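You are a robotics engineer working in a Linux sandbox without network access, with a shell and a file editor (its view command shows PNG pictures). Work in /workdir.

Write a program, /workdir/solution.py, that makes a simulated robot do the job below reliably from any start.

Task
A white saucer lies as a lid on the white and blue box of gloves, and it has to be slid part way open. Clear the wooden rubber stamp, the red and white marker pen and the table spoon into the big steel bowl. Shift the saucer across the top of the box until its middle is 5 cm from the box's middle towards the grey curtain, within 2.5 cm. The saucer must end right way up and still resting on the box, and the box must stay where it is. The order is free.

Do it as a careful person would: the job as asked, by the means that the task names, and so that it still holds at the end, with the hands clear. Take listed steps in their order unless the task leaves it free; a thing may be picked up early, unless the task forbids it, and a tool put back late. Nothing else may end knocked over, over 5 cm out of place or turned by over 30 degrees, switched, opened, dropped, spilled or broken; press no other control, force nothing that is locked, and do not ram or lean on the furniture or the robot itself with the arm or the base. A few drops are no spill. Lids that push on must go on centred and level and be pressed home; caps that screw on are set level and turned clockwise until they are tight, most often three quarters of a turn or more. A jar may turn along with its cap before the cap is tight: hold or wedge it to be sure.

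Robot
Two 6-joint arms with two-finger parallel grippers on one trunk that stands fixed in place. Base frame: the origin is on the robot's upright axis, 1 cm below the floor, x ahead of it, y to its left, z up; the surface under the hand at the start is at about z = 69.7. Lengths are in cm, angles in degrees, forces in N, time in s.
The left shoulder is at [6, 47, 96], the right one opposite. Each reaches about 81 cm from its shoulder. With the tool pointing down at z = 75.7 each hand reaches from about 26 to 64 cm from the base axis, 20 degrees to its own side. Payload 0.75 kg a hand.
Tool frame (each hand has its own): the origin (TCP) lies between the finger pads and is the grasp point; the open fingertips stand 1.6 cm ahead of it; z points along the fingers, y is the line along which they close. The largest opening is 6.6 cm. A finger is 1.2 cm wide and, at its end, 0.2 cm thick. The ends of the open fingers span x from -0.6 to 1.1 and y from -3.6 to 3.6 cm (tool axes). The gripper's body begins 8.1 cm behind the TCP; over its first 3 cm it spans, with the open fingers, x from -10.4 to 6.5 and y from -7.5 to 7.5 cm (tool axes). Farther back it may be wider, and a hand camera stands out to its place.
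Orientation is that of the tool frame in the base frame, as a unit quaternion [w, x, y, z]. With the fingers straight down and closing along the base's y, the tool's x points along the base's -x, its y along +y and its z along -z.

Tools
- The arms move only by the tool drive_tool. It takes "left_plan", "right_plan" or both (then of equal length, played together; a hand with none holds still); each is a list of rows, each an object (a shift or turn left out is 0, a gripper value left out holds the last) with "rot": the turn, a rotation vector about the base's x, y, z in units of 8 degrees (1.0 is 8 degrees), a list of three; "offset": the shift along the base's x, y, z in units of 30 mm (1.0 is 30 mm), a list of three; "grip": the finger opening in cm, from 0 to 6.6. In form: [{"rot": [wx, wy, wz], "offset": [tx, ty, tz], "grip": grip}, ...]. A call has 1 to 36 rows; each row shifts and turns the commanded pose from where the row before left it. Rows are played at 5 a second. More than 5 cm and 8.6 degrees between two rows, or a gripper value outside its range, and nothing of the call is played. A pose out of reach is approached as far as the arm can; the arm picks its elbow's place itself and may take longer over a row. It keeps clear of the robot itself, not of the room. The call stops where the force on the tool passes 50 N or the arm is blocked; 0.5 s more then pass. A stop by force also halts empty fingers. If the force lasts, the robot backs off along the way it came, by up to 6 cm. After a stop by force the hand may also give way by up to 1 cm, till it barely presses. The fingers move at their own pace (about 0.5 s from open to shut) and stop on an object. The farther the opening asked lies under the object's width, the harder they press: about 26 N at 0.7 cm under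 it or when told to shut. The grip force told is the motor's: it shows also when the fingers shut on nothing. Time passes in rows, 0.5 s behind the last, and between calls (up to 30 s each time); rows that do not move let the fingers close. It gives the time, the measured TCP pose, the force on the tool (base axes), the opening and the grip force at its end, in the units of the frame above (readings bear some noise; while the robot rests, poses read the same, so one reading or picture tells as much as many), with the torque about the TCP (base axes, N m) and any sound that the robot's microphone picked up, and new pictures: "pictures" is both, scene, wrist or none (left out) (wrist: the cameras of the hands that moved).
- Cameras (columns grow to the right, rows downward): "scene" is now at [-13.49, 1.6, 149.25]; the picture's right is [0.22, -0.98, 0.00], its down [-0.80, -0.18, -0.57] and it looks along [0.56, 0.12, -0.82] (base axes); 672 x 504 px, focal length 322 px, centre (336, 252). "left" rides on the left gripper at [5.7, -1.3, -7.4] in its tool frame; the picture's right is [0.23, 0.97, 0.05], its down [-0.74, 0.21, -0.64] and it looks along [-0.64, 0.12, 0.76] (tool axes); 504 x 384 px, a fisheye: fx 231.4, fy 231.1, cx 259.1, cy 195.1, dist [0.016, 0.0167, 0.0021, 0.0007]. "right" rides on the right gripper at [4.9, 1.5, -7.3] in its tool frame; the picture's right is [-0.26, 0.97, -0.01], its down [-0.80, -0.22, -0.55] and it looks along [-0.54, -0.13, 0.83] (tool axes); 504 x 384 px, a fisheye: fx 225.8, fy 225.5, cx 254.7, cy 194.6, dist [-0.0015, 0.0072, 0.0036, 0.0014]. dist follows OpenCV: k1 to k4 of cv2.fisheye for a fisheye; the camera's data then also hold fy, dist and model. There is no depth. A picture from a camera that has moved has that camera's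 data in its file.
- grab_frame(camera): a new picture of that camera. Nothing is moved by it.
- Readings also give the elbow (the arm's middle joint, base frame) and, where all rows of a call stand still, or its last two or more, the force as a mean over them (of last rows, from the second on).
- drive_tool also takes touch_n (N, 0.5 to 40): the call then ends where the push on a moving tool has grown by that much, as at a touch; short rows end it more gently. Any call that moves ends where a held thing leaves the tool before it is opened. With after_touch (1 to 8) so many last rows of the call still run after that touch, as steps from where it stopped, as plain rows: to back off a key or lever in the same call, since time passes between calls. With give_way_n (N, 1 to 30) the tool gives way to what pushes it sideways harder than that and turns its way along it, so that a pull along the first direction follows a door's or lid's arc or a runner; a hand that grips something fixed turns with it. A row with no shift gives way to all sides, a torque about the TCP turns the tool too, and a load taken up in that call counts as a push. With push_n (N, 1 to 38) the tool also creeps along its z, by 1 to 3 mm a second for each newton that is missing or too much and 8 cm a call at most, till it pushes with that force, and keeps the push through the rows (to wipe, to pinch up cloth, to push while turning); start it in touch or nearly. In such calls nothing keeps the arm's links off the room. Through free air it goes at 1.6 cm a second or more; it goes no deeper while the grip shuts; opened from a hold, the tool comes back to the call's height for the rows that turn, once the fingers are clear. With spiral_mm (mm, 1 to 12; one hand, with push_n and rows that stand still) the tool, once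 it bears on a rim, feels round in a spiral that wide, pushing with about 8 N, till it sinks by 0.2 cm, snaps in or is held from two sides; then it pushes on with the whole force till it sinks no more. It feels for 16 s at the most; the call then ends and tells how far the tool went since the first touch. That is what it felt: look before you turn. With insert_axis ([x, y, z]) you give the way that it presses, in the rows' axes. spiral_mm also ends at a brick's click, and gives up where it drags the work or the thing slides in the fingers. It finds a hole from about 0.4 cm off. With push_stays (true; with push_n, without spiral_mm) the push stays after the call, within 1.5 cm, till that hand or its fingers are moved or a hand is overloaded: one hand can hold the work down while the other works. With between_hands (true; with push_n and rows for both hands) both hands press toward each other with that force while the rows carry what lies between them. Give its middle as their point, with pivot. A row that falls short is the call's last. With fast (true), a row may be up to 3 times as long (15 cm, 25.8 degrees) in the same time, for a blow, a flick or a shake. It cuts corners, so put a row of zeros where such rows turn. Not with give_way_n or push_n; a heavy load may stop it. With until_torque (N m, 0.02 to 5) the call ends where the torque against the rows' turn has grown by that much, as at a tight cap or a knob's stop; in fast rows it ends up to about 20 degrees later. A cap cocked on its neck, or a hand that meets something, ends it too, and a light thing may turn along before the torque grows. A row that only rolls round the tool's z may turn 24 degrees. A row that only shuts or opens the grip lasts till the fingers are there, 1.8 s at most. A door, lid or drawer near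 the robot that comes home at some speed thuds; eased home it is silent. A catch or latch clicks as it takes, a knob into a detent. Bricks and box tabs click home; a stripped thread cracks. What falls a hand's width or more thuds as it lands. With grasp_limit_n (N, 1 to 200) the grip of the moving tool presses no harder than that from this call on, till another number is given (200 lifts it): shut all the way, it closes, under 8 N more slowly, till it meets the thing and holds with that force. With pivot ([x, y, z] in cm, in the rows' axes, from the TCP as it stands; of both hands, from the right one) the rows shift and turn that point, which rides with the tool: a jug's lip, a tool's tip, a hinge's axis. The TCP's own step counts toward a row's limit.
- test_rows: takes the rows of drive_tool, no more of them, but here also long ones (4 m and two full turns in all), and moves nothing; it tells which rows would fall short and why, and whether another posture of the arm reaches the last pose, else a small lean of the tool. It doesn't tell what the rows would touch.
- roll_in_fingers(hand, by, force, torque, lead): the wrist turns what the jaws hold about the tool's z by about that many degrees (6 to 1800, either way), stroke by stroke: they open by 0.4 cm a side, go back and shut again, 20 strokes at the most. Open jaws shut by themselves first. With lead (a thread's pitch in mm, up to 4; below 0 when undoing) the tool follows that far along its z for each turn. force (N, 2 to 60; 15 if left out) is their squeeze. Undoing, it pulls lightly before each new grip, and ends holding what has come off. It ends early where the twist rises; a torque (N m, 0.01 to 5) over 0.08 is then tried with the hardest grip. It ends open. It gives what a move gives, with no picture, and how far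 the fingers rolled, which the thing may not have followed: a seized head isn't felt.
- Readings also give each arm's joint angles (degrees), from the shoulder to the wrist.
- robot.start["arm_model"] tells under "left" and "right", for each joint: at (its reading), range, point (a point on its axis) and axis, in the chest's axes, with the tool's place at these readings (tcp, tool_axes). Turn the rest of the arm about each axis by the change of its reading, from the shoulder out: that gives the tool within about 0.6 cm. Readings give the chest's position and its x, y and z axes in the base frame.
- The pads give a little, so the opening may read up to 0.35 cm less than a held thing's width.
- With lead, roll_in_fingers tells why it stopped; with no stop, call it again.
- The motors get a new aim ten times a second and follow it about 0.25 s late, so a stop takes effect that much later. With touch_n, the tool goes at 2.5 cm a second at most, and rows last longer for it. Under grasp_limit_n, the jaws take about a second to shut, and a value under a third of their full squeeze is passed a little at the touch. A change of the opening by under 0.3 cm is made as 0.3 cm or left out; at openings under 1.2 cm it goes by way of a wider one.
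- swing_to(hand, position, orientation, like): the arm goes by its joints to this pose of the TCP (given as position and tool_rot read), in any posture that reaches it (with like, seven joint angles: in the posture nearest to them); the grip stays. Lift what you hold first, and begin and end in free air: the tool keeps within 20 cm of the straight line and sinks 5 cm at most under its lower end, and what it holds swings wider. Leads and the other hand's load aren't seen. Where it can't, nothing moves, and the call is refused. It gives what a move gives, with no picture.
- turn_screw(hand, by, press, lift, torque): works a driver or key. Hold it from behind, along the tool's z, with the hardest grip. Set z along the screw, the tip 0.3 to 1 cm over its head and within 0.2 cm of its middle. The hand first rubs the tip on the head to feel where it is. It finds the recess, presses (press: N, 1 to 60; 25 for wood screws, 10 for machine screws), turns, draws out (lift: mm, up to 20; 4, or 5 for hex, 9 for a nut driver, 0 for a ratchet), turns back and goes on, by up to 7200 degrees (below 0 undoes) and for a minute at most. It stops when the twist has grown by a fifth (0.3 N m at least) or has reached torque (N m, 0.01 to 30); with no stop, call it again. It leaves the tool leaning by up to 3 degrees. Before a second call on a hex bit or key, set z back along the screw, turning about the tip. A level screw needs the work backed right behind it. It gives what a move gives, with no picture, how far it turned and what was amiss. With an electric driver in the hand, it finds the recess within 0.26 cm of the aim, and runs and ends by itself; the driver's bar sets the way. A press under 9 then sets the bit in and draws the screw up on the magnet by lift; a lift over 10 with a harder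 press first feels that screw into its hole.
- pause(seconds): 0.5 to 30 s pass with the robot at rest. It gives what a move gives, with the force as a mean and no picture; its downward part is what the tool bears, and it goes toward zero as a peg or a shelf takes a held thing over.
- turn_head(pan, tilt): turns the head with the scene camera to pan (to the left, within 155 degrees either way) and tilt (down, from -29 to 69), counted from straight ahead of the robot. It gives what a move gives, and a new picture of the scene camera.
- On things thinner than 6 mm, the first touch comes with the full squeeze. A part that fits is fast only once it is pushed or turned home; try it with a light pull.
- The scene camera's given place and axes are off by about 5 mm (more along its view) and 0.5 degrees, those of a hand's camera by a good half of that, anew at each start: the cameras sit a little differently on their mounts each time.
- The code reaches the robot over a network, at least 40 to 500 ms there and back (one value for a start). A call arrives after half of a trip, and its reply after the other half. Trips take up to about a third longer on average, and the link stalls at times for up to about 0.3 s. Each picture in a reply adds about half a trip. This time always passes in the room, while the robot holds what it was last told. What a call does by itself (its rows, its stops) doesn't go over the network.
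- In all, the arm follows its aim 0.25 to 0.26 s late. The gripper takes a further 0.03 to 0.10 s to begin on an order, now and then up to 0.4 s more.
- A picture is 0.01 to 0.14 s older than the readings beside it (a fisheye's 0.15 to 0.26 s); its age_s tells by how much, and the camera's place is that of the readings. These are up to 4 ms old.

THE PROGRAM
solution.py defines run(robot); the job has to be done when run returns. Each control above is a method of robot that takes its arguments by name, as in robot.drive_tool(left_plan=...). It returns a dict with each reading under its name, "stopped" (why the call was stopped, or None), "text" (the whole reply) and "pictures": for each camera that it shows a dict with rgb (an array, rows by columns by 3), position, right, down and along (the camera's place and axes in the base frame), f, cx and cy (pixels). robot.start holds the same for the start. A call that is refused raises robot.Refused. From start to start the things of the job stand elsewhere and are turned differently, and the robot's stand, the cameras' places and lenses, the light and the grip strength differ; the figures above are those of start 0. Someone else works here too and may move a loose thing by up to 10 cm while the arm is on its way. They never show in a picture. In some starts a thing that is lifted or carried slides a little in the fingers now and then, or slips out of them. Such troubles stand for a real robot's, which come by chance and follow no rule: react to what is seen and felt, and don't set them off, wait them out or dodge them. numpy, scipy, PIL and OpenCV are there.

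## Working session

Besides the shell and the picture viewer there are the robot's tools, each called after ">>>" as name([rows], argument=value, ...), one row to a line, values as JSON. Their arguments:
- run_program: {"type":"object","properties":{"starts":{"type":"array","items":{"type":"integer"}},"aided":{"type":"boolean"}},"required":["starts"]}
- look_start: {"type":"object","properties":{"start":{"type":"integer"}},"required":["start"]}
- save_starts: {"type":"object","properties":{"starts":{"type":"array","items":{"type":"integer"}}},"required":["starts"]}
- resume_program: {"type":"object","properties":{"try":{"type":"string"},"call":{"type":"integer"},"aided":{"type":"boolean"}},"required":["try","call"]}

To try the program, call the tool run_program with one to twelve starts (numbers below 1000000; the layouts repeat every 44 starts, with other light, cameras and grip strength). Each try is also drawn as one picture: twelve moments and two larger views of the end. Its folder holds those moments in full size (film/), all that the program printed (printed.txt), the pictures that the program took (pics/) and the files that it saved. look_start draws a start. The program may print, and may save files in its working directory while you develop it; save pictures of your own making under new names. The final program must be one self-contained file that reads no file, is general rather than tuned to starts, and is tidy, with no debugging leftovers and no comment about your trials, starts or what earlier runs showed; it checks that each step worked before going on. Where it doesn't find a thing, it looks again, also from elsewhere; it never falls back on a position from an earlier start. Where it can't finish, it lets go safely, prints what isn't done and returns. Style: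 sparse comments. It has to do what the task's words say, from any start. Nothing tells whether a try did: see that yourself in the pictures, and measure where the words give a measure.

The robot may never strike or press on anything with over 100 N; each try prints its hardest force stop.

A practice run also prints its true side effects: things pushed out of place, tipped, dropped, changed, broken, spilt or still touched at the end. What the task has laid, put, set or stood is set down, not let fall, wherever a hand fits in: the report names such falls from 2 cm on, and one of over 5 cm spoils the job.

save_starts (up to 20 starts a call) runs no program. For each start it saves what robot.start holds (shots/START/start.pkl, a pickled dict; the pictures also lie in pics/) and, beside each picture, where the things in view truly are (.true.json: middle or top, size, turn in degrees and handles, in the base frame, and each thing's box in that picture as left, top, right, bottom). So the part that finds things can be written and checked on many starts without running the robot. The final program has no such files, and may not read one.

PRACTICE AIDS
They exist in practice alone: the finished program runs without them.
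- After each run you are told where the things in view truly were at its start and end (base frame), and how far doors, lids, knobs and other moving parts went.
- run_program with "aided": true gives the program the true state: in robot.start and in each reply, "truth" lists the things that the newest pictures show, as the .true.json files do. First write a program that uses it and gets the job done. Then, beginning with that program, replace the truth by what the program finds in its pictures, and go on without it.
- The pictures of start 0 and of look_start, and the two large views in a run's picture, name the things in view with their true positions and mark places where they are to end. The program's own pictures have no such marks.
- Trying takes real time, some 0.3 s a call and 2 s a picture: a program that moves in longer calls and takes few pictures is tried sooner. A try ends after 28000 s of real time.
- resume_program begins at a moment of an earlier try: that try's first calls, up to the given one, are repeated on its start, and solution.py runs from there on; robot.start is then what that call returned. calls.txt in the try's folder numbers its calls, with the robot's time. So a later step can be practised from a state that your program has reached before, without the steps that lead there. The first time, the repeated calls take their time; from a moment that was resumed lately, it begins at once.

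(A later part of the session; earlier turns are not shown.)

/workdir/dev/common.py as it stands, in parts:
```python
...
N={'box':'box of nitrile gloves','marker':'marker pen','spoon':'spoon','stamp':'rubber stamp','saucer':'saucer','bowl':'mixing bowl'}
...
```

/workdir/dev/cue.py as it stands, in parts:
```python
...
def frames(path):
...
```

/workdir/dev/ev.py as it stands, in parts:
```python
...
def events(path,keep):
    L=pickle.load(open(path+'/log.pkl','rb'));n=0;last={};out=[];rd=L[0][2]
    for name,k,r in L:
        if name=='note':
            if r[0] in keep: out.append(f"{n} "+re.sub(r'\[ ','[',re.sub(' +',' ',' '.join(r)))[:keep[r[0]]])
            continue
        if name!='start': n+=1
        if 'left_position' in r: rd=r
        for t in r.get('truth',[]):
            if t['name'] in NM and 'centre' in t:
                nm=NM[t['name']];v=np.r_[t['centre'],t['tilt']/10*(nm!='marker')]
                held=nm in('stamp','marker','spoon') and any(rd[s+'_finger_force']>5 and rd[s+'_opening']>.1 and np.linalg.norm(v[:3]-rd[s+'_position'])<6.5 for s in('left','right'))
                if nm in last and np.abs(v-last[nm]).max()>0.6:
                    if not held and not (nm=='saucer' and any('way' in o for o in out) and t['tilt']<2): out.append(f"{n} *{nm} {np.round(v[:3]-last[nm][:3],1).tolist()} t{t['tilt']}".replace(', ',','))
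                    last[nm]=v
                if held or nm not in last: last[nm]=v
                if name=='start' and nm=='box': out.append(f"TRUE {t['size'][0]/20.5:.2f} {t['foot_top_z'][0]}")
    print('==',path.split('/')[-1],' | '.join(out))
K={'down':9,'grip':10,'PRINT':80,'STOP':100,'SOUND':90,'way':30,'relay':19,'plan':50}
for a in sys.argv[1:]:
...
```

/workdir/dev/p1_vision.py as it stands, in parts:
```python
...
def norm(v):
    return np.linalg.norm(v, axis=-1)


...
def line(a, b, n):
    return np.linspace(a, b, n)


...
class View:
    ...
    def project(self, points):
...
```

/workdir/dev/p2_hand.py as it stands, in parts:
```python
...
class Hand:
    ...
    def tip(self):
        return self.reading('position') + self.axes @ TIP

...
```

>>> run_program(starts=[44,45,46,47,48,49,50,56,60,62], aided=true)

```text
start 44: the program ran to its end; ended at 463 s after 255 calls; force stops 0; side effects: none; picture: runs/014_start44/film.png
truly, at the start (base frame, cm): rubber stamp middle [37.7, -10.1, 80.3], turned 1.0 degrees; mixing bowl top [40.8, 14.9, 70.1], turned -9.0 degrees; marker pen middle [45.8, -9.3, 76.8], turned 91.0 degrees; spoon middle [29.5, -10.0, 76.8], turned -83.0 degrees; saucer middle [37.7, -9.3, 76.8], turned 1.0 degrees; box of nitrile gloves middle [37.7, -9.3, 72.8], turned 1.0 degrees; mixed cracker bag middle [46.3, -26.7, 87.7], turned -109.0 degrees; steel mixing bowl middle [40.8, 14.9, 75.6], turned -9.0 degrees; mixed cracker bag middle [50.4, -26.7, 88.2], turned -171.0 degrees; mixed cracker bag middle [44.6, -33.1, 85.5], turned -76.0 degrees; mixed cracker bag middle [52.9, -22.4, 85.6], turned -166.0 degrees; mixed cracker bag middle [45.6, -27.3, 82.2], turned -122.0 degrees; mixed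 cracker bag middle [50.3, -32.2, 87.8], turned -93.0 degrees; mixed cracker bag middle [47.3, -29.6, 83.0], turned -78.0 degrees; mixed cracker bag middle [50.3, -35.4, 88.6], turned 155.0 degrees; mixed cracker bag middle [50.9, -31.7, 85.8], turned 153.0 degrees
truly, at the end (base frame, cm): rubber stamp middle [43.9, 15.1, 73.8], turned 51.0 degrees; mixing bowl top [42.0, 14.7, 70.1], turned -10.0 degrees; marker pen middle [42.8, 12.1, 72.7], turned -150.0 degrees; spoon middle [41.2, 13.8, 74.3], turned 49.0 degrees; saucer middle [41.9, -9.2, 76.8], turned 11.0 degrees; box of nitrile gloves middle [37.6, -10.6, 72.8], turned 7.0 degrees; mixed cracker bag middle [44.6, -33.1, 85.5], turned -76.0 degrees; mixed cracker bag middle [50.3, -35.4, 88.6], turned 155.0 degrees; mixed cracker bag middle [50.3, -32.2, 87.8], turned -93.0 degrees; mixed cracker bag middle [46.3, -26.7, 87.7], turned -109.0 degrees; mixed cracker bag middle [49.0, -38.8, 84.3], turned -40.0 degrees; mixed cracker bag middle [50.4, -26.7, 88.2], turned -171.0 degrees; mixed cracker bag middle [47.3, -29.6, 83.0], turned -78.0 degrees; mixed cracker bag middle [55.2, -39.8, 86.8], turned 61.0 degrees; mixed cracker bag middle [55.0, -34.2, 87.5], turned 4.0 degrees; mixed cracker bag middle [45.6, -27.3, 82.2], turned -122.0 degrees
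truly, parts that move: sealer timer dial turns from -120 (shut) to 120 (open) degrees: -85.7 at the start, -85.7 to -85.7 on the way, -85.7 at the end; sealer arm turns from -22 (shut) to 0 (open) degrees: -22 at the start, -22 to -22 on the way, -22 at the end

start 45: the program ran to its end; ended at 661 s after 271 calls; force stops 0; side effects: none; picture: runs/014_start45/film.png
truly, at the start (base frame, cm): rubber stamp middle [40.8, 1.4, 86.8], turned 0.0 degrees; mixing bowl top [38.5, 23.9, 75.5], turned 0.0 degrees; marker pen middle [49.7, 2.4, 83.0], turned 90.0 degrees; spoon middle [31.9, 2.2, 82.9], turned -90.0 degrees; saucer middle [40.8, 2.3, 83.0], turned 0.0 degrees; box of nitrile gloves middle [40.8, 2.3, 78.6], turned 0.0 degrees; mixed cracker bag middle [43.9, -23.0, 94.9], turned -109.0 degrees; steel mixing bowl middle [38.5, 23.9, 81.7], turned 0.0 degrees; mixed cracker bag middle [48.3, -22.9, 95.5], turned -172.0 degrees; mixed cracker bag middle [43.1, -23.7, 88.9], turned -122.0 degrees; mixed cracker bag middle [42.0, -30.0, 92.5], turned -76.0 degrees; mixed cracker bag middle [51.1, -18.3, 92.6], turned -166.0 degrees; mixed cracker bag middle [45.0, -26.1, 89.8], turned -78.0 degrees; mixed cracker bag middle [48.3, -29.1, 95.0], turned -94.0 degrees; mixed cracker bag middle [48.8, -19.1, 86.3], turned -141.0 degrees; mixed cracker bag middle [48.3, -32.6, 95.9], turned 153.0 degrees
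truly, at the end (base frame, cm): rubber stamp middle [39.9, 23.3, 79.6], turned 5.0 degrees; mixing bowl top [38.5, 24.1, 75.5], turned -1.0 degrees; marker pen middle [26.7, -4.3, 76.0], turned 84.0 degrees; spoon middle [37.4, 25.2, 80.2], turned -110.0 degrees; saucer middle [45.8, 1.9, 83.0], turned -7.0 degrees; box of nitrile gloves middle [40.9, 3.0, 78.6], turned -2.0 degrees; mixed cracker bag middle [42.0, -30.0, 92.5], turned -76.0 degrees; mixed cracker bag middle [48.3, -32.6, 95.9], turned 153.0 degrees; mixed cracker bag middle [46.9, -36.4, 91.2], turned -40.0 degrees; mixed cracker bag middle [48.3, -29.1, 95.0], turned -94.0 degrees; mixed cracker bag middle [43.9, -23.0, 94.9], turned -109.0 degrees; mixed cracker bag middle [53.7, -37.5, 94.0], turned 59.0 degrees; mixed cracker bag middle [45.0, -26.1, 89.8], turned -78.0 degrees; mixed cracker bag middle [43.2, -31.4, 85.7], turned -83.0 degrees; mixed cracker bag middle [53.4, -31.3, 94.7], turned 4.0 degrees; mixed cracker bag middle [51.1, -30.9, 90.7], turned -112.0 degrees
truly, parts that move: sealer arm turns from -22 (shut) to 0 (open) degrees: -22 at the start, -22 to -22 on the way, -22 at the end; sealer timer dial turns from -120 (shut) to 120 (open) degrees: -85.7 at the start, -85.7 to -85.7 on the way, -85.7 at the end

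start 46: the program ran to its end; ended at 466 s after 257 calls; force stops 0; side effects: none; picture: runs/014_start46/film.png
truly, at the start (base frame, cm): rubber stamp middle [49.9, -13.0, 84.7], turned -3.0 degrees; mixing bowl top [46.4, 13.3, 73.6], turned -13.0 degrees; marker pen middle [58.7, -12.6, 80.9], turned 87.0 degrees; spoon middle [41.3, -11.7, 80.8], turned 87.0 degrees; saucer middle [50.0, -12.1, 80.9], turned -3.0 degrees; box of nitrile gloves middle [50.0, -12.1, 76.6], turned -3.0 degrees; mixed cracker bag middle [50.5, -33.1, 92.6], turned -112.0 degrees; steel mixing bowl middle [46.4, 13.3, 79.6], turned -13.0 degrees; mixed cracker bag middle [54.9, -33.4, 93.2], turned -174.0 degrees; mixed cracker bag middle [49.7, -33.8, 86.7], turned -126.0 degrees; mixed cracker bag middle [57.8, -29.0, 90.4], turned -169.0 degrees; mixed cracker bag middle [48.3, -39.9, 90.3], turned -79.0 degrees; mixed cracker bag middle [51.4, -36.3, 87.6], turned -81.0 degrees; mixed cracker bag middle [54.5, -39.3, 92.8], turned -98.0 degrees; mixed cracker bag middle [55.6, -29.6, 84.2], turned -144.0 degrees; mixed cracker bag middle [54.2, -42.7, 93.6], turned 149.0 degrees
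truly, at the end (base frame, cm): rubber stamp middle [52.0, 14.3, 76.8], turned 104.0 degrees; mixing bowl top [46.4, 13.3, 73.6], turned -13.0 degrees; marker pen middle [44.4, 12.7, 75.8], turned 83.0 degrees; spoon middle [48.1, 13.5, 78.3], turned 90.0 degrees; saucer middle [55.1, -12.1, 80.9], turned 3.0 degrees; box of nitrile gloves middle [50.0, -12.1, 76.6], turned -3.0 degrees; mixed cracker bag middle [48.3, -39.9, 90.3], turned -79.0 degrees; mixed cracker bag middle [50.5, -33.1, 92.6], turned -112.0 degrees; mixed cracker bag middle [54.2, -42.7, 93.6], turned 149.0 degrees; mixed cracker bag middle [54.5, -39.3, 92.8], turned -98.0 degrees; mixed cracker bag middle [51.4, -36.3, 87.6], turned -81.0 degrees; mixed cracker bag middle [49.7, -33.8, 86.7], turned -126.0 degrees; mixed cracker bag middle [52.7, -46.4, 89.0], turned -43.0 degrees; mixed cracker bag middle [54.9, -33.4, 93.2], turned -174.0 degrees; mixed cracker bag middle [49.4, -41.3, 83.6], turned -86.0 degrees; mixed cracker bag middle [53.8, -38.1, 85.6], turned 175.0 degrees
truly, parts that move: sealer arm turns from -22 (shut) to 0 (open) degrees: -22 at the start, -22 to -22 on the way, -22 at the end; sealer timer dial turns from -120 (shut) to 120 (open) degrees: -85.7 at the start, -85.7 to -85.7 on the way, -85.7 at the end

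start 47: the program ran to its end; ended at 713 s after 364 calls; force stops 0; side effects: none; picture: runs/014_start47/film.png
truly, at the start (base frame, cm): rubber stamp middle [51.3, -13.7, 80.0], turned -1.0 degrees; mixing bowl top [42.7, 11.9, 69.5], turned -20.0 degrees; marker pen middle [59.6, -13.1, 76.4], turned 89.0 degrees; spoon middle [42.7, -14.0, 76.3], turned -80.0 degrees; saucer middle [51.3, -12.9, 76.4], turned -1.0 degrees; box of nitrile gloves middle [51.3, -12.9, 72.3], turned -1.0 degrees; mixed cracker bag middle [47.6, -30.7, 87.4], turned -111.0 degrees; mixed cracker bag middle [51.8, -31.0, 88.0], turned -173.0 degrees; steel mixing bowl middle [42.7, 11.9, 75.2], turned -20.0 degrees; mixed cracker bag middle [54.4, -26.7, 85.3], turned -168.0 degrees; mixed cracker bag middle [51.4, -36.5, 87.5], turned -96.0 degrees; mixed cracker bag middle [45.6, -37.2, 85.2], turned -78.0 degrees; mixed cracker bag middle [46.8, -31.4, 81.9], turned -124.0 degrees; mixed cracker bag middle [48.5, -33.7, 82.7], turned -80.0 degrees; mixed cracker bag middle [51.4, -39.7, 88.3], turned 151.0 degrees; mixed cracker bag middle [52.1, -36.1, 85.6], turned 151.0 degrees
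truly, at the end (base frame, cm): rubber stamp middle [42.8, 10.5, 73.3], turned -48.0 degrees; mixing bowl top [41.8, 10.5, 69.5], turned -18.0 degrees; marker pen middle [40.0, 10.5, 71.6], turned 129.0 degrees; spoon middle [38.9, 11.4, 74.4], turned -96.0 degrees; saucer middle [56.4, -13.3, 76.4], turned -2.0 degrees; box of nitrile gloves middle [51.8, -12.8, 72.3], turned -2.0 degrees; mixed cracker bag middle [45.6, -37.2, 85.2], turned -78.0 degrees; mixed cracker bag middle [51.4, -39.7, 88.3], turned 151.0 degrees; mixed cracker bag middle [47.6, -30.7, 87.4], turned -111.0 degrees; mixed cracker bag middle [51.4, -36.5, 87.5], turned -96.0 degrees; mixed cracker bag middle [49.9, -43.2, 84.0], turned -41.0 degrees; mixed cracker bag middle [51.8, -31.0, 88.0], turned -173.0 degrees; mixed cracker bag middle [48.5, -33.7, 82.7], turned -80.0 degrees; mixed cracker bag middle [46.8, -31.4, 81.9], turned -124.0 degrees; mixed cracker bag middle [56.1, -38.7, 87.2], turned 2.0 degrees; mixed cracker bag middle [56.2, -44.5, 86.6], turned 60.0 degrees
truly, parts that move: sealer arm turns from -22 (shut) to 0 (open) degrees: -22 at the start, -22 to -22 on the way, -22 at the end; sealer timer dial turns from -120 (shut) to 120 (open) degrees: -85.7 at the start, -85.7 to -85.7 on the way, -85.7 at the end

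start 48: the program ran to its end; ended at 437 s after 221 calls; force stops 0; side effects: none; picture: runs/014_start48/film.png
truly, at the start (base frame, cm): rubber stamp middle [51.7, -5.5, 85.6], turned -5.0 degrees; mixing bowl top [46.2, 18.2, 74.6], turned -3.0 degrees; marker pen middle [60.4, -5.4, 81.9], turned 85.0 degrees; spoon middle [42.5, -4.4, 81.8], turned -85.0 degrees; saucer middle [51.7, -4.6, 81.9], turned -5.0 degrees; box of nitrile gloves middle [51.7, -4.6, 77.6], turned -5.0 degrees; mixed cracker bag middle [48.1, -28.1, 93.5], turned -115.0 degrees; mixed cracker bag middle [52.5, -28.6, 94.1], turned -176.0 degrees; mixed cracker bag middle [47.2, -28.7, 87.7], turned -128.0 degrees; mixed cracker bag middle [45.6, -34.8, 91.2], turned -81.0 degrees; steel mixing bowl middle [46.2, 18.2, 80.6], turned -3.0 degrees; mixed cracker bag middle [55.5, -24.2, 91.3], turned -172.0 degrees; mixed cracker bag middle [48.8, -31.3, 88.5], turned -83.0 degrees; mixed cracker bag middle [51.6, -34.4, 93.5], turned -96.0 degrees; mixed cracker bag middle [53.2, -24.8, 85.2], turned -147.0 degrees; mixed cracker bag middle [51.5, -37.8, 94.4], turned 149.0 degrees
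truly, at the end (base frame, cm): rubber stamp middle [47.7, 18.3, 78.6], turned 65.0 degrees; mixing bowl top [46.1, 18.2, 74.6], turned -4.0 degrees; marker pen middle [44.1, 18.2, 76.7], turned 56.0 degrees; spoon middle [45.1, 18.8, 79.2], turned -65.0 degrees; saucer middle [56.4, -5.0, 81.9], turned -2.0 degrees; box of nitrile gloves middle [52.1, -4.5, 77.6], turned -4.0 degrees; mixed cracker bag middle [45.6, -34.8, 91.2], turned -81.0 degrees; mixed cracker bag middle [51.5, -37.8, 94.4], turned 149.0 degrees; mixed cracker bag middle [51.6, -34.4, 93.5], turned -96.0 degrees; mixed cracker bag middle [48.1, -28.1, 93.5], turned -115.0 degrees; mixed cracker bag middle [49.7, -41.4, 89.9], turned -45.0 degrees; mixed cracker bag middle [48.8, -31.3, 88.5], turned -83.0 degrees; mixed cracker bag middle [47.2, -28.7, 87.7], turned -128.0 degrees; mixed cracker bag middle [46.7, -36.2, 84.5], turned -88.0 degrees; mixed cracker bag middle [52.5, -28.6, 94.1], turned -176.0 degrees; mixed cracker bag middle [56.2, -43.1, 92.7], turned 55.0 degrees
truly, parts that move: sealer timer dial turns from -120 (shut) to 120 (open) degrees: -85.7 at the start, -85.7 to -85.7 on the way, -85.7 at the end; sealer arm turns from -22 (shut) to 0 (open) degrees: -22 at the start, -22 to -22 on the way, -22 at the end

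start 49: the program ran to its end; ended at 891 s after 383 calls; force stops 0; side effects: none; picture: runs/014_start49/film.png
truly, at the start (base frame, cm): rubber stamp middle [33.0, -10.3, 81.3], turned -2.0 degrees; mixing bowl top [43.2, 14.1, 70.9], turned 7.0 degrees; marker pen middle [41.3, -9.9, 77.8], turned 88.0 degrees; spoon middle [24.6, -9.1, 77.7], turned -87.0 degrees; saucer middle [33.0, -9.6, 77.8], turned -2.0 degrees; box of nitrile gloves middle [33.0, -9.6, 73.7], turned -2.0 degrees; mixed cracker bag middle [46.0, -28.7, 88.8], turned -112.0 degrees; mixed cracker bag middle [50.1, -28.9, 89.4], turned -173.0 degrees; mixed cracker bag middle [44.0, -35.2, 86.6], turned -78.0 degrees; mixed cracker bag middle [49.8, -34.6, 88.9], turned -96.0 degrees; mixed cracker bag middle [45.2, -29.3, 83.3], turned -125.0 degrees; mixed cracker bag middle [49.6, -37.7, 89.8], turned 151.0 degrees; mixed cracker bag middle [52.8, -24.6, 86.7], turned -169.0 degrees; mixed cracker bag middle [46.9, -31.7, 84.1], turned -80.0 degrees; steel mixing bowl middle [43.2, 14.1, 76.6], turned 7.0 degrees; mixed cracker bag middle [56.1, -28.6, 87.1], turned 16.0 degrees
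truly, at the end (base frame, cm): rubber stamp middle [45.6, 15.3, 74.7], turned -130.0 degrees; mixing bowl top [43.6, 14.2, 70.9], turned 5.0 degrees; marker pen middle [43.2, 15.7, 73.0], turned 46.0 degrees; spoon middle [42.7, 12.7, 75.3], turned 114.0 degrees; saucer middle [38.1, -10.4, 77.8], turned -6.0 degrees; box of nitrile gloves middle [33.1, -10.1, 73.7], turned 0.0 degrees; mixed cracker bag middle [44.0, -35.2, 86.6], turned -78.0 degrees; mixed cracker bag middle [49.6, -37.7, 89.8], turned 151.0 degrees; mixed cracker bag middle [49.8, -34.6, 88.9], turned -96.0 degrees; mixed cracker bag middle [46.0, -28.7, 88.8], turned -112.0 degrees; mixed cracker bag middle [48.2, -41.2, 85.4], turned -42.0 degrees; mixed cracker bag middle [50.1, -28.9, 89.4], turned -173.0 degrees; mixed cracker bag middle [46.9, -31.7, 84.1], turned -80.0 degrees; mixed cracker bag middle [54.5, -42.5, 88.1], turned 58.0 degrees; mixed cracker bag middle [54.4, -36.7, 88.7], turned 1.0 degrees; mixed cracker bag middle [45.2, -29.3, 83.3], turned -125.0 degrees
truly, parts that move: sealer arm turns from -22 (shut) to 0 (open) degrees: -22 at the start, -22 to -22 on the way, -22 at the end; sealer timer dial turns from -120 (shut) to 120 (open) degrees: -85.7 at the start, -85.7 to -85.7 on the way, -85.7 at the end

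start 50: the program ran to its end; ended at 515 s after 256 calls; force stops 0; side effects: none; picture: runs/014_start50/film.png
truly, at the start (base frame, cm): rubber stamp middle [51.1, -15.3, 79.5], turned 0.0 degrees; mixing bowl top [46.2, 13.1, 69.2], turned 15.0 degrees; marker pen middle [59.3, -14.6, 76.0], turned 90.0 degrees; spoon middle [42.5, -13.9, 75.9], turned -91.0 degrees; saucer middle [51.1, -14.5, 76.0], turned 0.0 degrees; box of nitrile gloves middle [51.1, -14.5, 72.0], turned 0.0 degrees; mixed cracker bag middle [51.7, -30.5, 86.9], turned -109.0 degrees; mixed cracker bag middle [55.8, -30.6, 87.4], turned -171.0 degrees; mixed cracker bag middle [51.0, -31.2, 81.4], turned -123.0 degrees; mixed cracker bag middle [49.9, -36.9, 84.8], turned -77.0 degrees; mixed cracker bag middle [58.3, -26.3, 84.9], turned -167.0 degrees; mixed cracker bag middle [55.6, -36.2, 87.0], turned -94.0 degrees; mixed cracker bag middle [52.7, -33.4, 82.3], turned -79.0 degrees; mixed cracker bag middle [56.3, -35.6, 85.1], turned 152.0 degrees; mixed cracker bag middle [55.6, -39.3, 87.8], turned 153.0 degrees; mixed cracker bag middle [62.4, -33.5, 89.9], turned 6.0 degrees
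truly, at the end (base frame, cm): rubber stamp middle [47.9, 12.6, 73.0], turned -143.0 degrees; mixing bowl top [46.2, 13.1, 69.2], turned 15.0 degrees; marker pen middle [44.9, 13.3, 71.1], turned -136.0 degrees; spoon middle [44.8, 13.6, 73.6], turned -49.0 degrees; saucer middle [56.6, -14.4, 76.0], turned 3.0 degrees; box of nitrile gloves middle [52.0, -14.4, 72.0], turned 0.0 degrees; mixed cracker bag middle [49.9, -36.9, 84.8], turned -77.0 degrees; mixed cracker bag middle [55.6, -39.3, 87.8], turned 153.0 degrees; mixed cracker bag middle [51.7, -30.5, 86.9], turned -109.0 degrees; mixed cracker bag middle [55.6, -36.2, 87.0], turned -94.0 degrees; mixed cracker bag middle [54.3, -42.8, 83.5], turned -40.0 degrees; mixed cracker bag middle [52.7, -33.4, 82.3], turned -79.0 degrees; mixed cracker bag middle [55.8, -30.6, 87.5], turned -171.0 degrees; mixed cracker bag middle [51.0, -31.2, 81.4], turned -123.0 degrees; mixed cracker bag middle [51.0, -38.2, 78.5], turned -83.0 degrees; mixed cracker bag middle [60.3, -38.2, 86.7], turned 3.0 degrees
truly, parts that move: sealer timer dial turns from -120 (shut) to 120 (open) degrees: -85.7 at the start, -85.7 to -85.7 on the way, -85.7 at the end; sealer arm turns from -22 (shut) to 0 (open) degrees: -22 at the start, -22 to -22 on the way, -22 at the end

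start 56: the program ran to its end; ended at 425 s after 253 calls; force stops 0; side effects: none; picture: runs/014_start56/film.png
truly, at the start (base frame, cm): rubber stamp middle [43.7, -16.0, 78.1], turned -4.0 degrees; mixing bowl top [33.9, 14.3, 68.1], turned -96.0 degrees; marker pen middle [51.6, -15.9, 74.8], turned 86.0 degrees; spoon middle [35.9, -14.7, 74.7], turned 86.0 degrees; saucer middle [43.8, -15.3, 74.8], turned -4.0 degrees; box of nitrile gloves middle [43.8, -15.3, 70.8], turned -4.0 degrees; mixed cracker bag middle [45.9, -30.8, 85.3], turned -114.0 degrees; steel mixing bowl middle [33.9, 14.3, 73.6], turned -96.0 degrees; mixed cracker bag middle [49.8, -31.2, 85.8], turned -175.0 degrees; mixed cracker bag middle [49.1, -36.6, 85.3], turned -96.0 degrees; mixed cracker bag middle [49.0, -39.6, 86.2], turned 150.0 degrees; mixed cracker bag middle [43.7, -36.9, 83.2], turned -81.0 degrees; mixed cracker bag middle [56.1, -34.5, 88.1], turned 2.0 degrees; mixed cracker bag middle [52.6, -27.3, 83.2], turned -171.0 degrees; mixed cracker bag middle [45.1, -31.4, 80.0], turned -127.0 degrees; mixed cracker bag middle [46.6, -33.8, 80.8], turned -83.0 degrees
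truly, at the end (base frame, cm): rubber stamp middle [35.6, 12.7, 71.8], turned -72.0 degrees; mixing bowl top [33.9, 14.1, 68.1], turned -95.0 degrees; marker pen middle [32.4, 13.9, 70.3], turned 88.0 degrees; spoon middle [32.1, 13.3, 72.3], turned 26.0 degrees; saucer middle [48.9, -15.3, 74.8], turned -7.0 degrees; box of nitrile gloves middle [44.1, -15.1, 70.8], turned -4.0 degrees; mixed cracker bag middle [49.0, -39.6, 86.2], turned 150.0 degrees; mixed cracker bag middle [43.7, -36.9, 83.2], turned -81.0 degrees; mixed cracker bag middle [49.1, -36.6, 85.3], turned -96.0 degrees; mixed cracker bag middle [45.9, -30.8, 85.3], turned -114.0 degrees; mixed cracker bag middle [47.5, -42.9, 82.0], turned -44.0 degrees; mixed cracker bag middle [49.8, -31.2, 85.8], turned -175.0 degrees; mixed cracker bag middle [46.6, -33.8, 80.8], turned -83.0 degrees; mixed cracker bag middle [53.5, -44.4, 84.5], turned 57.0 degrees; mixed cracker bag middle [53.7, -38.8, 85.1], turned 0.0 degrees; mixed cracker bag middle [56.1, -34.5, 88.1], turned 2.0 degrees
truly, parts that move: sealer timer dial turns from -120 (shut) to 120 (open) degrees: -85.7 at the start, -85.7 to -85.7 on the way, -85.7 at the end; sealer arm turns from -22 (shut) to 0 (open) degrees: -22 at the start, -22 to -22 on the way, -22 at the end

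start 60: the program ran to its end; ended at 465 s after 261 calls; force stops 0; side effects: none; picture: runs/014_start60/film.png
truly, at the start (base frame, cm): rubber stamp middle [50.5, -8.2, 79.0], turned -3.0 degrees; mixing bowl top [48.4, 12.7, 68.9], turned 15.0 degrees; marker pen middle [58.5, -7.9, 75.6], turned 87.0 degrees; spoon middle [41.6, -6.9, 75.5], turned -94.0 degrees; saucer middle [50.6, -7.5, 75.6], turned -3.0 degrees; box of nitrile gloves middle [50.6, -7.5, 71.6], turned -3.0 degrees; mixed cracker bag middle [51.4, -30.2, 86.2], turned -112.0 degrees; mixed cracker bag middle [55.5, -30.5, 86.7], turned -173.0 degrees; mixed cracker bag middle [50.7, -30.8, 80.9], turned -125.0 degrees; mixed cracker bag middle [58.1, -26.4, 84.2], turned -170.0 degrees; mixed cracker bag middle [49.4, -36.4, 84.1], turned -79.0 degrees; mixed cracker bag middle [55.1, -35.8, 86.4], turned -97.0 degrees; mixed cracker bag middle [52.3, -33.1, 81.7], turned -81.0 degrees; steel mixing bowl middle [48.4, 12.7, 74.4], turned 15.0 degrees; mixed cracker bag middle [56.0, -27.0, 78.6], turned -144.0 degrees; mixed cracker bag middle [55.0, -39.0, 87.1], turned 149.0 degrees
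truly, at the end (base frame, cm): rubber stamp middle [48.4, 12.5, 72.6], turned 69.0 degrees; mixing bowl top [47.1, 12.8, 68.9], turned 23.0 degrees; marker pen middle [46.1, 12.2, 70.6], turned -109.0 degrees; spoon middle [45.9, 14.1, 73.2], turned 29.0 degrees; saucer middle [56.2, -7.2, 75.6], turned 5.0 degrees; box of nitrile gloves middle [51.3, -7.2, 71.6], turned -3.0 degrees; mixed cracker bag middle [49.4, -36.4, 84.1], turned -79.0 degrees; mixed cracker bag middle [55.0, -39.0, 87.1], turned 149.0 degrees; mixed cracker bag middle [51.4, -30.2, 86.2], turned -112.0 degrees; mixed cracker bag middle [55.1, -35.8, 86.4], turned -97.0 degrees; mixed cracker bag middle [53.4, -42.3, 82.9], turned -43.0 degrees; mixed cracker bag middle [55.5, -30.5, 86.7], turned -173.0 degrees; mixed cracker bag middle [52.3, -33.1, 81.7], turned -81.0 degrees; mixed cracker bag middle [50.7, -30.8, 80.9], turned -125.0 degrees; mixed cracker bag middle [59.5, -43.6, 85.4], turned 59.0 degrees; mixed cracker bag middle [50.4, -37.7, 78.0], turned -86.0 degrees
truly, parts that move: sealer arm turns from -22 (shut) to 0 (open) degrees: -22 at the start, -22 to -22 on the way, -22 at the end; sealer timer dial turns from -120 (shut) to 120 (open) degrees: -85.7 at the start, -85.7 to -85.7 on the way, -85.7 at the end

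start 62: the program ran to its end; ended at 294 s after 165 calls; force stops 0; side effects: none; picture: runs/014_start62/film.png
truly, at the start (base frame, cm): rubber stamp middle [39.4, 0.2, 76.3], turned 5.0 degrees; mixing bowl top [44.7, 22.8, 66.4], turned 22.0 degrees; marker pen middle [47.2, 1.6, 72.9], turned 95.0 degrees; spoon middle [30.9, -0.1, 72.9], turned -82.0 degrees; saucer middle [39.4, 0.9, 72.9], turned 5.0 degrees; box of nitrile gloves middle [39.4, 0.9, 69.1], turned 5.0 degrees; mixed cracker bag middle [52.6, -16.6, 83.3], turned -105.0 degrees; mixed cracker bag middle [56.6, -16.4, 83.9], turned -166.0 degrees; mixed cracker bag middle [51.4, -22.9, 81.3], turned -72.0 degrees; mixed cracker bag middle [52.0, -17.3, 78.1], turned -118.0 degrees; mixed cracker bag middle [56.7, -21.7, 83.4], turned -88.0 degrees; mixed cracker bag middle [58.6, -12.0, 81.4], turned -162.0 degrees; mixed cracker bag middle [53.8, -19.3, 78.9], turned -74.0 degrees; mixed cracker bag middle [57.0, -24.7, 84.2], turned 158.0 degrees; mixed cracker bag middle [56.7, -12.9, 75.9], turned -137.0 degrees; mixed cracker bag middle [62.2, -15.4, 81.8], turned 22.0 degrees
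truly, at the end (base frame, cm): rubber stamp middle [46.6, 21.9, 70.0], turned 67.0 degrees; mixing bowl top [44.5, 22.5, 66.4], turned 23.0 degrees; marker pen middle [43.5, 23.6, 68.2], turned 84.0 degrees; spoon middle [43.2, 21.4, 70.5], turned 43.0 degrees; saucer middle [44.4, 1.0, 72.9], turned 1.0 degrees; box of nitrile gloves middle [39.7, 0.8, 69.1], turned 3.0 degrees; mixed cracker bag middle [51.4, -22.9, 81.3], turned -72.0 degrees; mixed cracker bag middle [57.0, -24.7, 84.2], turned 158.0 degrees; mixed cracker bag middle [56.7, -21.7, 83.4], turned -88.0 degrees; mixed cracker bag middle [56.1, -28.1, 80.1], turned -35.0 degrees
truly, parts that move: sealer arm turns from -22 (shut) to 0 (open) degrees: -22 at the start, -22 to -22 on the way, -22 at the end; sealer timer dial turns from -120 (shut) to 120 (open) degrees: -85.7 at the start, -85.7 to -85.7 on the way, -85.7 at the end
```

```bash
cd /workdir/dev; sed -i 's/np.abs(v-last\[nm\]).max()>0.6:/np.abs(v-last[nm]).max()>(0.25 if nm=="box" else 0.6):/' ev.py; sed -i "s/K={'down':9,'grip':10,/K={'down':9,/; s/'relay':19,'plan':50/'plan':13/" ev.py; python3 ev.py '014_*'
```

```text
== 014_start44 TRUE 1.00 69.7 | 19 plan stamp r  | 45 plan stamp l  | 75 plan marker r | 92 down -0.0 | 95 *spoon [0.1,1.0,2.0] t21 | 96 *saucer [-0.1,-0.7,0.0] t0 | 96 *box [-0.1,-0.7,0.0] t0 | 105 *marker [0.9,1.1,-1.4] t60 | 105 *spoon [-0.3,-0.6,0.0] t45 | 105 *box [0.0,-0.5,0.0] t0 | 106 *spoon [-1.8,1.8,-1.6] t30 | 109 plan marker l | 126 down -0.3 | 138 *bowl [0.7,-0.1,0.0] t0 | 141 *marker [-0.2,0.4,-0.7] t52 | 146 plan spoon l  | 148 plan spoon r  | 151 PRINT spoon: it is no longer there | 154 plan spoon l  | 156 plan spoon l  | 171 *saucer [-0.1,-0.3,0.6] t14 | 172 *saucer [0.0,0.1,0.3] t21 | 176 down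 -0.5 | 177 *saucer [0.2,0.7,0.2] t26 | 177 PRINT spoon: the fingers closed on nothing | 178 *saucer [0.0,-0.3,-1.1] t0 | 181 plan spoon l  | 183 PRINT spoon: it is no longer there | 186 plan spoon l  | 207 down -0.5 | 222 *spoon [0.1,-2.3,-4.9] t23 | 227 way [4.93 0.09] | 255 way [0.67 -0.59] | 255 way [0.67 -0.59] | 255 PRINT Done.
== 014_start45 TRUE 1.10 75.1 | 23 plan stamp l  | 34 *stamp [0.1,-0.2,5.4] t5 | 55 plan marker l | 57 PRINT marker: it is no longer there | 60 plan marker l | 62 PRINT marker: it is no longer there | 65 plan marker l | 67 PRINT marker: it is no longer there | 70 plan marker l | 72 PRINT marker: it is no longer there | 75 plan marker l | 77 PRINT marker: it is no longer there | 80 plan marker l | 82 PRINT marker: it is no longer there | 85 plan marker r | 102 down 0.08 | 115 *spoon [0.3,0.1,0.0] t14 | 119 plan spoon l  | 136 down -0.0 | 138 *spoon [-0.6,0.4,0.0] t17 | 138 STOP stopped in row 5 (left hand): the held thing left the tool; the commanded pose is now the measu | 138 PRINT spoon: it slipped out of the fingers | 142 plan spoon l  | 158 down -0.0 | 173 *spoon [0.7,0.0,-0.6] t5 | 174 *spoon [0.9,0.0,-0.2] t10 | 178 way [5.16 -0.19] | 207 way [-0.04 0.54] | 207 plan marker r | 217 *box [0.1,0.3,0.0] t0 | 220 *box [0.0,0.3,0.0] t0 | 223 down 0.05 | 241 plan marker l | 243 PRINT marker: it is no longer there | 246 plan marker l | 248 PRINT marker: it is no longer there | 251 plan marker l | 253 PRINT marker: it is no longer there | 256 plan marker l | 258 PRINT marker: it is no longer there | 261 plan marker l | 263 PRINT marker: it is no longer there | 266 plan marker l | 268 PRINT marker: it is no longer there | 271 way [-0.11 0.28] | 271 PRINT Not done: the marker is not in the bowl.
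== 014_start46 TRUE 1.08 73.2 | 23 plan stamp r  | 50 plan stamp l  | 86 plan marker r | 103 *box [0.4,0.2,0.0] t0 | 104 down -0.0 | 122 plan marker l | 137 down 0.12 | 147 *stamp [1.3,0.3,0.3] t18 | 148 *stamp [2.8,0.6,-1.1] t61 | 152 *marker [0.4,-0.2,-0.6] t39 | 157 plan spoon r  | 173 down -0.0 | 174 *box [-0.3,-0.1,0.0] t0 | 190 plan spoon l  | 193 *spoon [-2.7,5.1,0.0] t14 | 194 *spoon [-0.3,1.0,0.0] t3 | 209 down 0.07 | 224 *spoon [-0.5,-0.4,-0.9] t25 | 229 way [4.92 -0.31] | 257 way [-0.35 -0.31] | 257 way [-0.35 -0.31] | 257 PRINT Done.
== 014_start47 TRUE 1.02 69.1 | 23 plan stamp r  | 49 plan stamp l  | 81 plan marker r | 94 *saucer [-0.1,-0.1,0.5] t10 | 97 *saucer [-0.2,-0.1,-0.5] t0 | 98 down -0.1 | 100 STOP stopped in row 5 (right hand): the held thing left the tool; the commanded pose is now the meas | 100 PRINT marker: it slipped out of the fingers | 104 plan marker r | 122 down 0.07 | 138 plan marker l | 158 down -0.0 | 172 *bowl [-0.2,-0.9,0.0] t0 | 173 *marker [1.3,0.0,-0.6] t21 | 174 *marker [1.0,0.6,-0.4] t11 | 178 plan spoon r  | 200 down -0.2 | 201 *box [0.5,0.1,0.0] t0 | 215 *spoon [0.0,0.1,-0.1] t0 | 222 plan spoon l  | 225 PRINT spoon: it is no longer there | 232 plan spoon l  | 235 PRINT spoon: it is no longer there | 242 plan spoon l  | 245 PRINT spoon: it is no longer there | 252 plan spoon r  | 267 down -0.0 | 289 plan spoon l  | 293 plan spoon l  | 312 down -0.0 | 327 *spoon [0.7,0.3,-0.6] t9 | 327 *bowl [-0.7,-0.5,0.0] t0 | 332 way [5.58 0.28] | 364 way [0.24 0.21] | 364 way [0.24 0.21] | 364 PRINT Done.
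== 014_start48 TRUE 1.07 74.2 | 20 plan stamp r  | 45 plan stamp l  | 78 plan marker r | 90 *saucer [-0.1,-0.1,0.4] t9 | 94 *box [0.4,0.2,0.0] t0 | 95 *marker [0.6,0.5,-0.1] t0 | 96 down -0.2 | 97 *saucer [-0.9,0.6,-0.4] t0 | 115 plan marker l | 132 down -0.3 | 147 *marker [1.1,0.5,-1.9] t55 | 148 *marker [1.2,-0.1,-0.3] t55 | 152 plan spoon l  | 171 down -0.5 | 185 *spoon [0.3,0.2,-0.5] t22 | 190 way [6.24 -0.61] | 221 way [0.5 0.26] | 221 way [0.5 0.26] | 221 PRINT Done.
== 014_start49 TRUE 1.02 70.5 | 20 plan stamp l  | 55 plan marker r | 72 down -0.1 | 88 *spoon [0.4,0.0,0.0] t14 | 89 *spoon [-1.0,-16.8,-6.3] t13 | 91 plan marker l | 106 down 0.35 | 123 *stamp [0.1,-0.1,-0.4] t0 | 123 *marker [1.9,0.4,-1.0] t3 | 141 PRINT spoon: it is nowhere to be seen | 157 PRINT spoon: it is nowhere to be seen | 173 PRINT spoon: it is nowhere to be seen | 189 PRINT spoon: it is nowhere to be seen | 205 PRINT spoon: it is nowhere to be seen | 221 PRINT spoon: it is nowhere to be seen | 237 PRINT spoon: it is nowhere to be seen | 240 way [5.14 -0.17] | 267 way [-0.13 0.49] | 280 PRINT spoon: it is nowhere to be seen | 296 PRINT spoon: it is nowhere to be seen | 312 PRINT spoon: it is nowhere to be seen | 315 plan spoon r  | 329 down 0.17 | 335 PRINT spoon: something is in the way | 338 *marker [0.8,0.0,-0.3] t13 | 344 *spoon [-0.2,0.6,-0.3] t31 | 345 *spoon [-0.8,-0.2,-3.3] t17 | 348 plan spoon l  | 352 *box [0.1,-0.3,0.0] t0 | 363 down 0.12 | 378 *spoon [1.2,-0.3,-0.7] t13 | 383 way [-0.27 0.63] | 383 PRINT Done.
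== 014_start50 TRUE 1.00 68.8 | 19 plan stamp r  | 45 plan stamp l  | 79 plan marker r | 95 *box [0.5,0.2,0.0] t0 | 96 *spoon [0.6,0.5,-0.1] t1 | 97 down 0.25 | 115 plan marker l | 130 down 0.09 | 145 *marker [-0.1,-1.1,-2.0] t8 | 150 plan spoon r  | 165 down 0.05 | 166 *box [0.5,-0.1,0.0] t0 | 184 plan spoon l  | 186 PRINT spoon: it is no longer there | 189 plan spoon l  | 207 down 0.05 | 222 *spoon [0.1,0.7,-0.5] t17 | 227 way [5.66 0.07] | 256 way [0.32 -0.14] | 256 way [0.32 -0.14] | 256 PRINT Done.
== 014_start56 TRUE 0.98 67.8 | 18 plan stamp r  | 44 plan stamp l  | 76 plan marker r | 95 down -0.0 | 114 plan marker l | 131 down -0.2 | 145 *stamp [0.9,-0.4,0.0] t0 | 145 *marker [1.4,-0.6,-1.0] t6 | 150 plan spoon r  | 169 down -0.2 | 188 plan spoon l  | 204 down -0.1 | 219 *spoon [0.1,-0.8,-1.4] t25 | 224 way [5.2 -0.12] | 238 *box [0.3,0.2,0.0] t0 | 253 way [0.26 0.02] | 253 way [0.26 0.02] | 253 PRINT Done.
== 014_start60 TRUE 0.99 68.5 | 21 plan stamp r  | 51 plan stamp l  | 89 plan marker r | 106 *box [0.4,0.3,0.0] t0 | 107 down 0.30 | 124 plan marker l | 139 down 0.17 | 151 *bowl [-0.8,-0.7,0.6] t10 | 154 *stamp [0.6,1.0,-0.9] t0 | 154 *marker [0.8,0.2,-0.3] t64 | 154 *bowl [0.4,1.0,-0.6] t0 | 155 *marker [3.0,0.1,-1.6] t148 | 159 plan spoon r  | 176 down -0.0 | 177 *box [0.3,0.0,0.0] t0 | 195 plan spoon l  | 211 down 0.23 | 224 *bowl [-0.8,-0.2,0.0] t0 | 226 *spoon [0.1,0.0,-0.8] t8 | 231 way [5.53 -0.31] | 261 way [-0.07 -0.38] | 261 way [-0.07 -0.38] | 261 PRINT Done.
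== 014_start62 TRUE 0.97 66.0 | 23 plan stamp l  | 62 plan marker l | 77 down 0.18 | 78 *box [0.3,0.0,0.0] t0 | 92 *marker [1.3,-0.7,-1.1] t50 | 97 plan spoon l  | 116 down 0.04 | 131 *spoon [-0.1,-1.0,-0.6] t21 | 136 way [5.2 0.19] | 165 way [0.14 -0.02] | 165 way [0.14 -0.02] | 165 PRINT Done.
```

```bash
cd /workdir/dev; grep -E "^(56|57|242|243) " ../runs/014_start45/notes.txt | cut -c1-220; grep -E "^(22[3-5]|23[3-5]) " ../runs/014_start47/notes.txt | cut -c1-220; cat cue.py | head -30; python3 cue.py '014_start45' marker 57 243
```

```text
56 moved [ 0.36 -0.38 -0.75 -0.67 -2.65  3.91]
57 far <marker 49.2,1.4 z82.1 y90 s0.49 m0.53>
57 search <marker 44.7,-7.1 z75.1 y-108 s0.36 m0.45> <marker 49.2,1.4 z82.1 y90 s0.50 m0.54> <marker 45.7,2.9 z83.5 y109 s0.30 m0.27>
57 PRINT marker: it is no longer there
242 moved [ 0.39  0.01 -0.67 -0.15  0.44  0.79]
243 far <marker 25.7,-5.4 z75.1 y85 s0.44 m0.44>
243 search <marker 25.7,-5.4 z75.1 y85 s0.45 m0.45> <marker 39.0,-3.6 z82.1 y174 s0.42 m0.37>
243 PRINT marker: it is no longer there
223 moved [-0.6   0.1   0.55  0.46 -1.72 -0.35]
224 moved [ 0.14  0.02 -0.35  0.02  1.13 -1.42]
225 far <spoon 30.3,-6.6 z69.2 y-30 s0.56 m0.54>
225 search <spoon 30.4,-6.7 z69.2 y-30 s0.57 m0.55> <spoon 41.6,-14.8 z75.6 y158 s0.35 m0.34>
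225 PRINT spoon: it is no longer there
233 moved [-0.59 -0.16  0.24 -0.34 -1.26 -0.23]
234 moved [ 0.15  0.48 -0.68  0.24  1.09 -1.64]
235 far <spoon 30.5,-6.7 z69.2 y-31 s0.57 m0.56>
235 search <spoon 30.5,-6.8 z69.2 y-31 s0.57 m0.55> <spoon 41.9,-13.7 z75.6 y148 s0.41 m0.40>
235 PRINT spoon: it is no longer there
# cue.py run thing call... : cue pictures of a thing near its true place
import sys,glob
from common import *
def note(*a): pass
exec(open('p1_vision.py').read());exec(open('p2_hand.py').read())
def frames(path):
    L=pickle.load(open(path+'/log.pkl','rb'))
    j=J();j.reply=L[0][2];j.robot=Replay();H={k:Hand(j,k) for k in('left','right')};n=0;T={}
    for name,k,r in L:
        if name=='note': continue
        if name!='start': n+=1
        T.update({t['name']:t for t in r.get('truth',[])})
        if name=='turn_head' or name=='grab_frame' and k['camera']=='scene': yield n,'scene',View(r['pictures']['scene']),dict(T),None
        elif name=='grab_frame':
            j.robot.r=r;yield n,k['camera'],H[k['camera']].view(),dict(T),H[k['camera']]
        elif name=='drive_tool': j.reply=r
if __name__=='__main__':
    run,model,*ns=sys.argv[1:];ims=[]
    for n,cam,v,T,h in frames(glob.glob('/workdir/runs/'+run)[0]):
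        if str(n) in ns:
            t=T[N[model.split()[-1]]];sc=T[N['box']]['size'][0]/20.5
            f=v.find(Sighting(model,np.array(t['centre'][:2]),t['foot_top_z'][0],t['yaw']),sc,4,180)
            print(n,cam,t['centre'],t['yaw'],t['tilt'],'found',f.xy.round(1),round(f.yaw),round(float(f.score),2),round(f.match,2))
            ims.append(cuepic(globals(),v,f,sc,(11,10),.1))
    cv2.imwrite('m.png',np.hstack(ims)[...,::-1])
57 left [49.7, 2.4, 83.0] 90.0 0 found [49.2  1.5] 90 0.5 0.55
243 left [26.7, -4.3, 76.0] 84.0 0 found [25.6 -5.9] 85 0.44 0.44
```

View /workdir/dev/m.png

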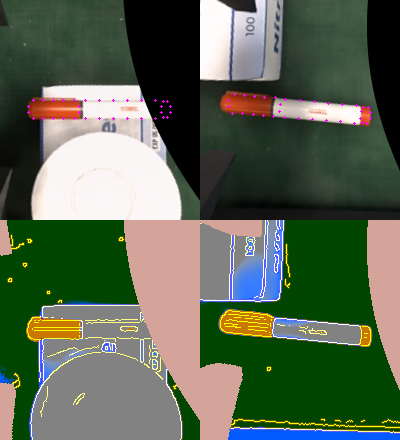

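```bash
cd /workdir/dev; cat > t15.py <<'E'
import sys,glob
from cue import *
from multiprocessing import Pool
def one(p):
    out=[];cnt={}
    for n,cam,v,T,h in frames(p):
        sc=T[N['box']]['size'][0]/20.5
        for model in('marker','stamp'):
            t=T.get(N[model])
            if not t or cnt.get((cam,model),0)>=2: continue
            if h is not None and (h.held_width or h.opening<6 or norm(np.array(t['centre'][:2])-h.tip[:2])>6): continue
            if norm(np.array(t['centre'][:2])-T[N['bowl']]['centre'][:2])<10: continue
            px=v.project(np.array(t['centre']));r=int((9 if model=='marker' else 4)*v.lens['f']/norm(v.position-t['centre']))
            m=np.zeros(v.shown.shape,np.uint8);cv2.circle(m,(int(px[0]),int(px[1])),r,1,-1)
            if model=='marker' and norm(np.array(t['centre'][:2])-T[N['stamp']]['centre'][:2])<12: continue
            L=np.log(v.rgb[(m>0)&(v.shown>0)]+6);rg=L[:,0]-L[:,1];gb=L[:,1]-L[:,2]
            k=(rg>0.35) if model=='marker' else (rg+gb>0.35)&(rg>0)&(gb>0)
            if k.sum()<8: continue
            cnt[cam,model]=cnt.get((cam,model),0)+1
            out.append((p.split('start')[-1],cam[0],model,np.median(rg[k]),np.median(gb[k])))
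    return out
if __name__=='__main__':
    R=sum(Pool(4).map(one,sorted(glob.glob('/workdir/runs/01[0-4]_*'))),[])
    pickle.dump(R,open('col.pkl','wb'))
    im=np.full((600,700,3),255,np.uint8)
    f=lambda rg,gb:(int(50+rg*350),int(380-gb*350))
    for a in np.arange(-0.6,1.9,0.2):
        cv2.line(im,f(a,-1),f(a,2),(220,220,220));cv2.line(im,f(-1,a),f(2,a),(220,220,220))
        cv2.putText(im,'%.1f'%a,(f(a,0)[0],595),0,.4,(0,0,0));cv2.putText(im,'%.1f'%a,(0,f(0,a)[1]),0,.4,(0,0,0))
    for s,c,m,rg,gb in R: cv2.putText(im,c,f(rg,gb),0,.4,(0,0,255) if m=='marker' else (200,80,0))
    cv2.imwrite('m.png',im)
E
nproc; time python3 t15.py
```

```text
2multiprocessing.pool.RemoteTraceback: 
"""
Traceback (most recent call last):
  File "/workdir/dev/t15.py", line 12, in one
    if norm(np.array(t['centre'][:2])-T[N['bowl']]['centre'][:2])<10: continue
                                      ~~~~~~~~~~~~^^^^^^^^^^
KeyError: 'centre'
"""

The above exception was the direct cause of the following exception:

Traceback (most recent call last):
  File "/workdir/dev/t15.py", line 23, in <module>
    R=sum(Pool(4).map(one,sorted(glob.glob('/workdir/runs/01[0-4]_*'))),[])
          ~~~~~~~~~~~^^^^^^^^^^^^^^^^^^^^^^^^^^^^^^^^^^^^^^^^^^^^^^^^^^
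KeyError: 'centre'

real	0m1.026s
user	0m1.295s
sys	0m0.419s
```

View /workdir/dev/m.png

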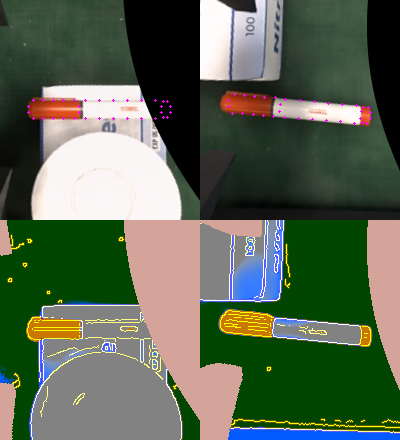

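```bash
cd /workdir/dev; sed -i "s/T\[N\['bowl'\]\]\['centre'\]/T[N['bowl']]['top']/; s/Pool(4)/Pool(2)/" t15.py; time python3 t15.py
```

```text
real	0m27.475s
user	0m49.150s
sys	0m3.218s
```

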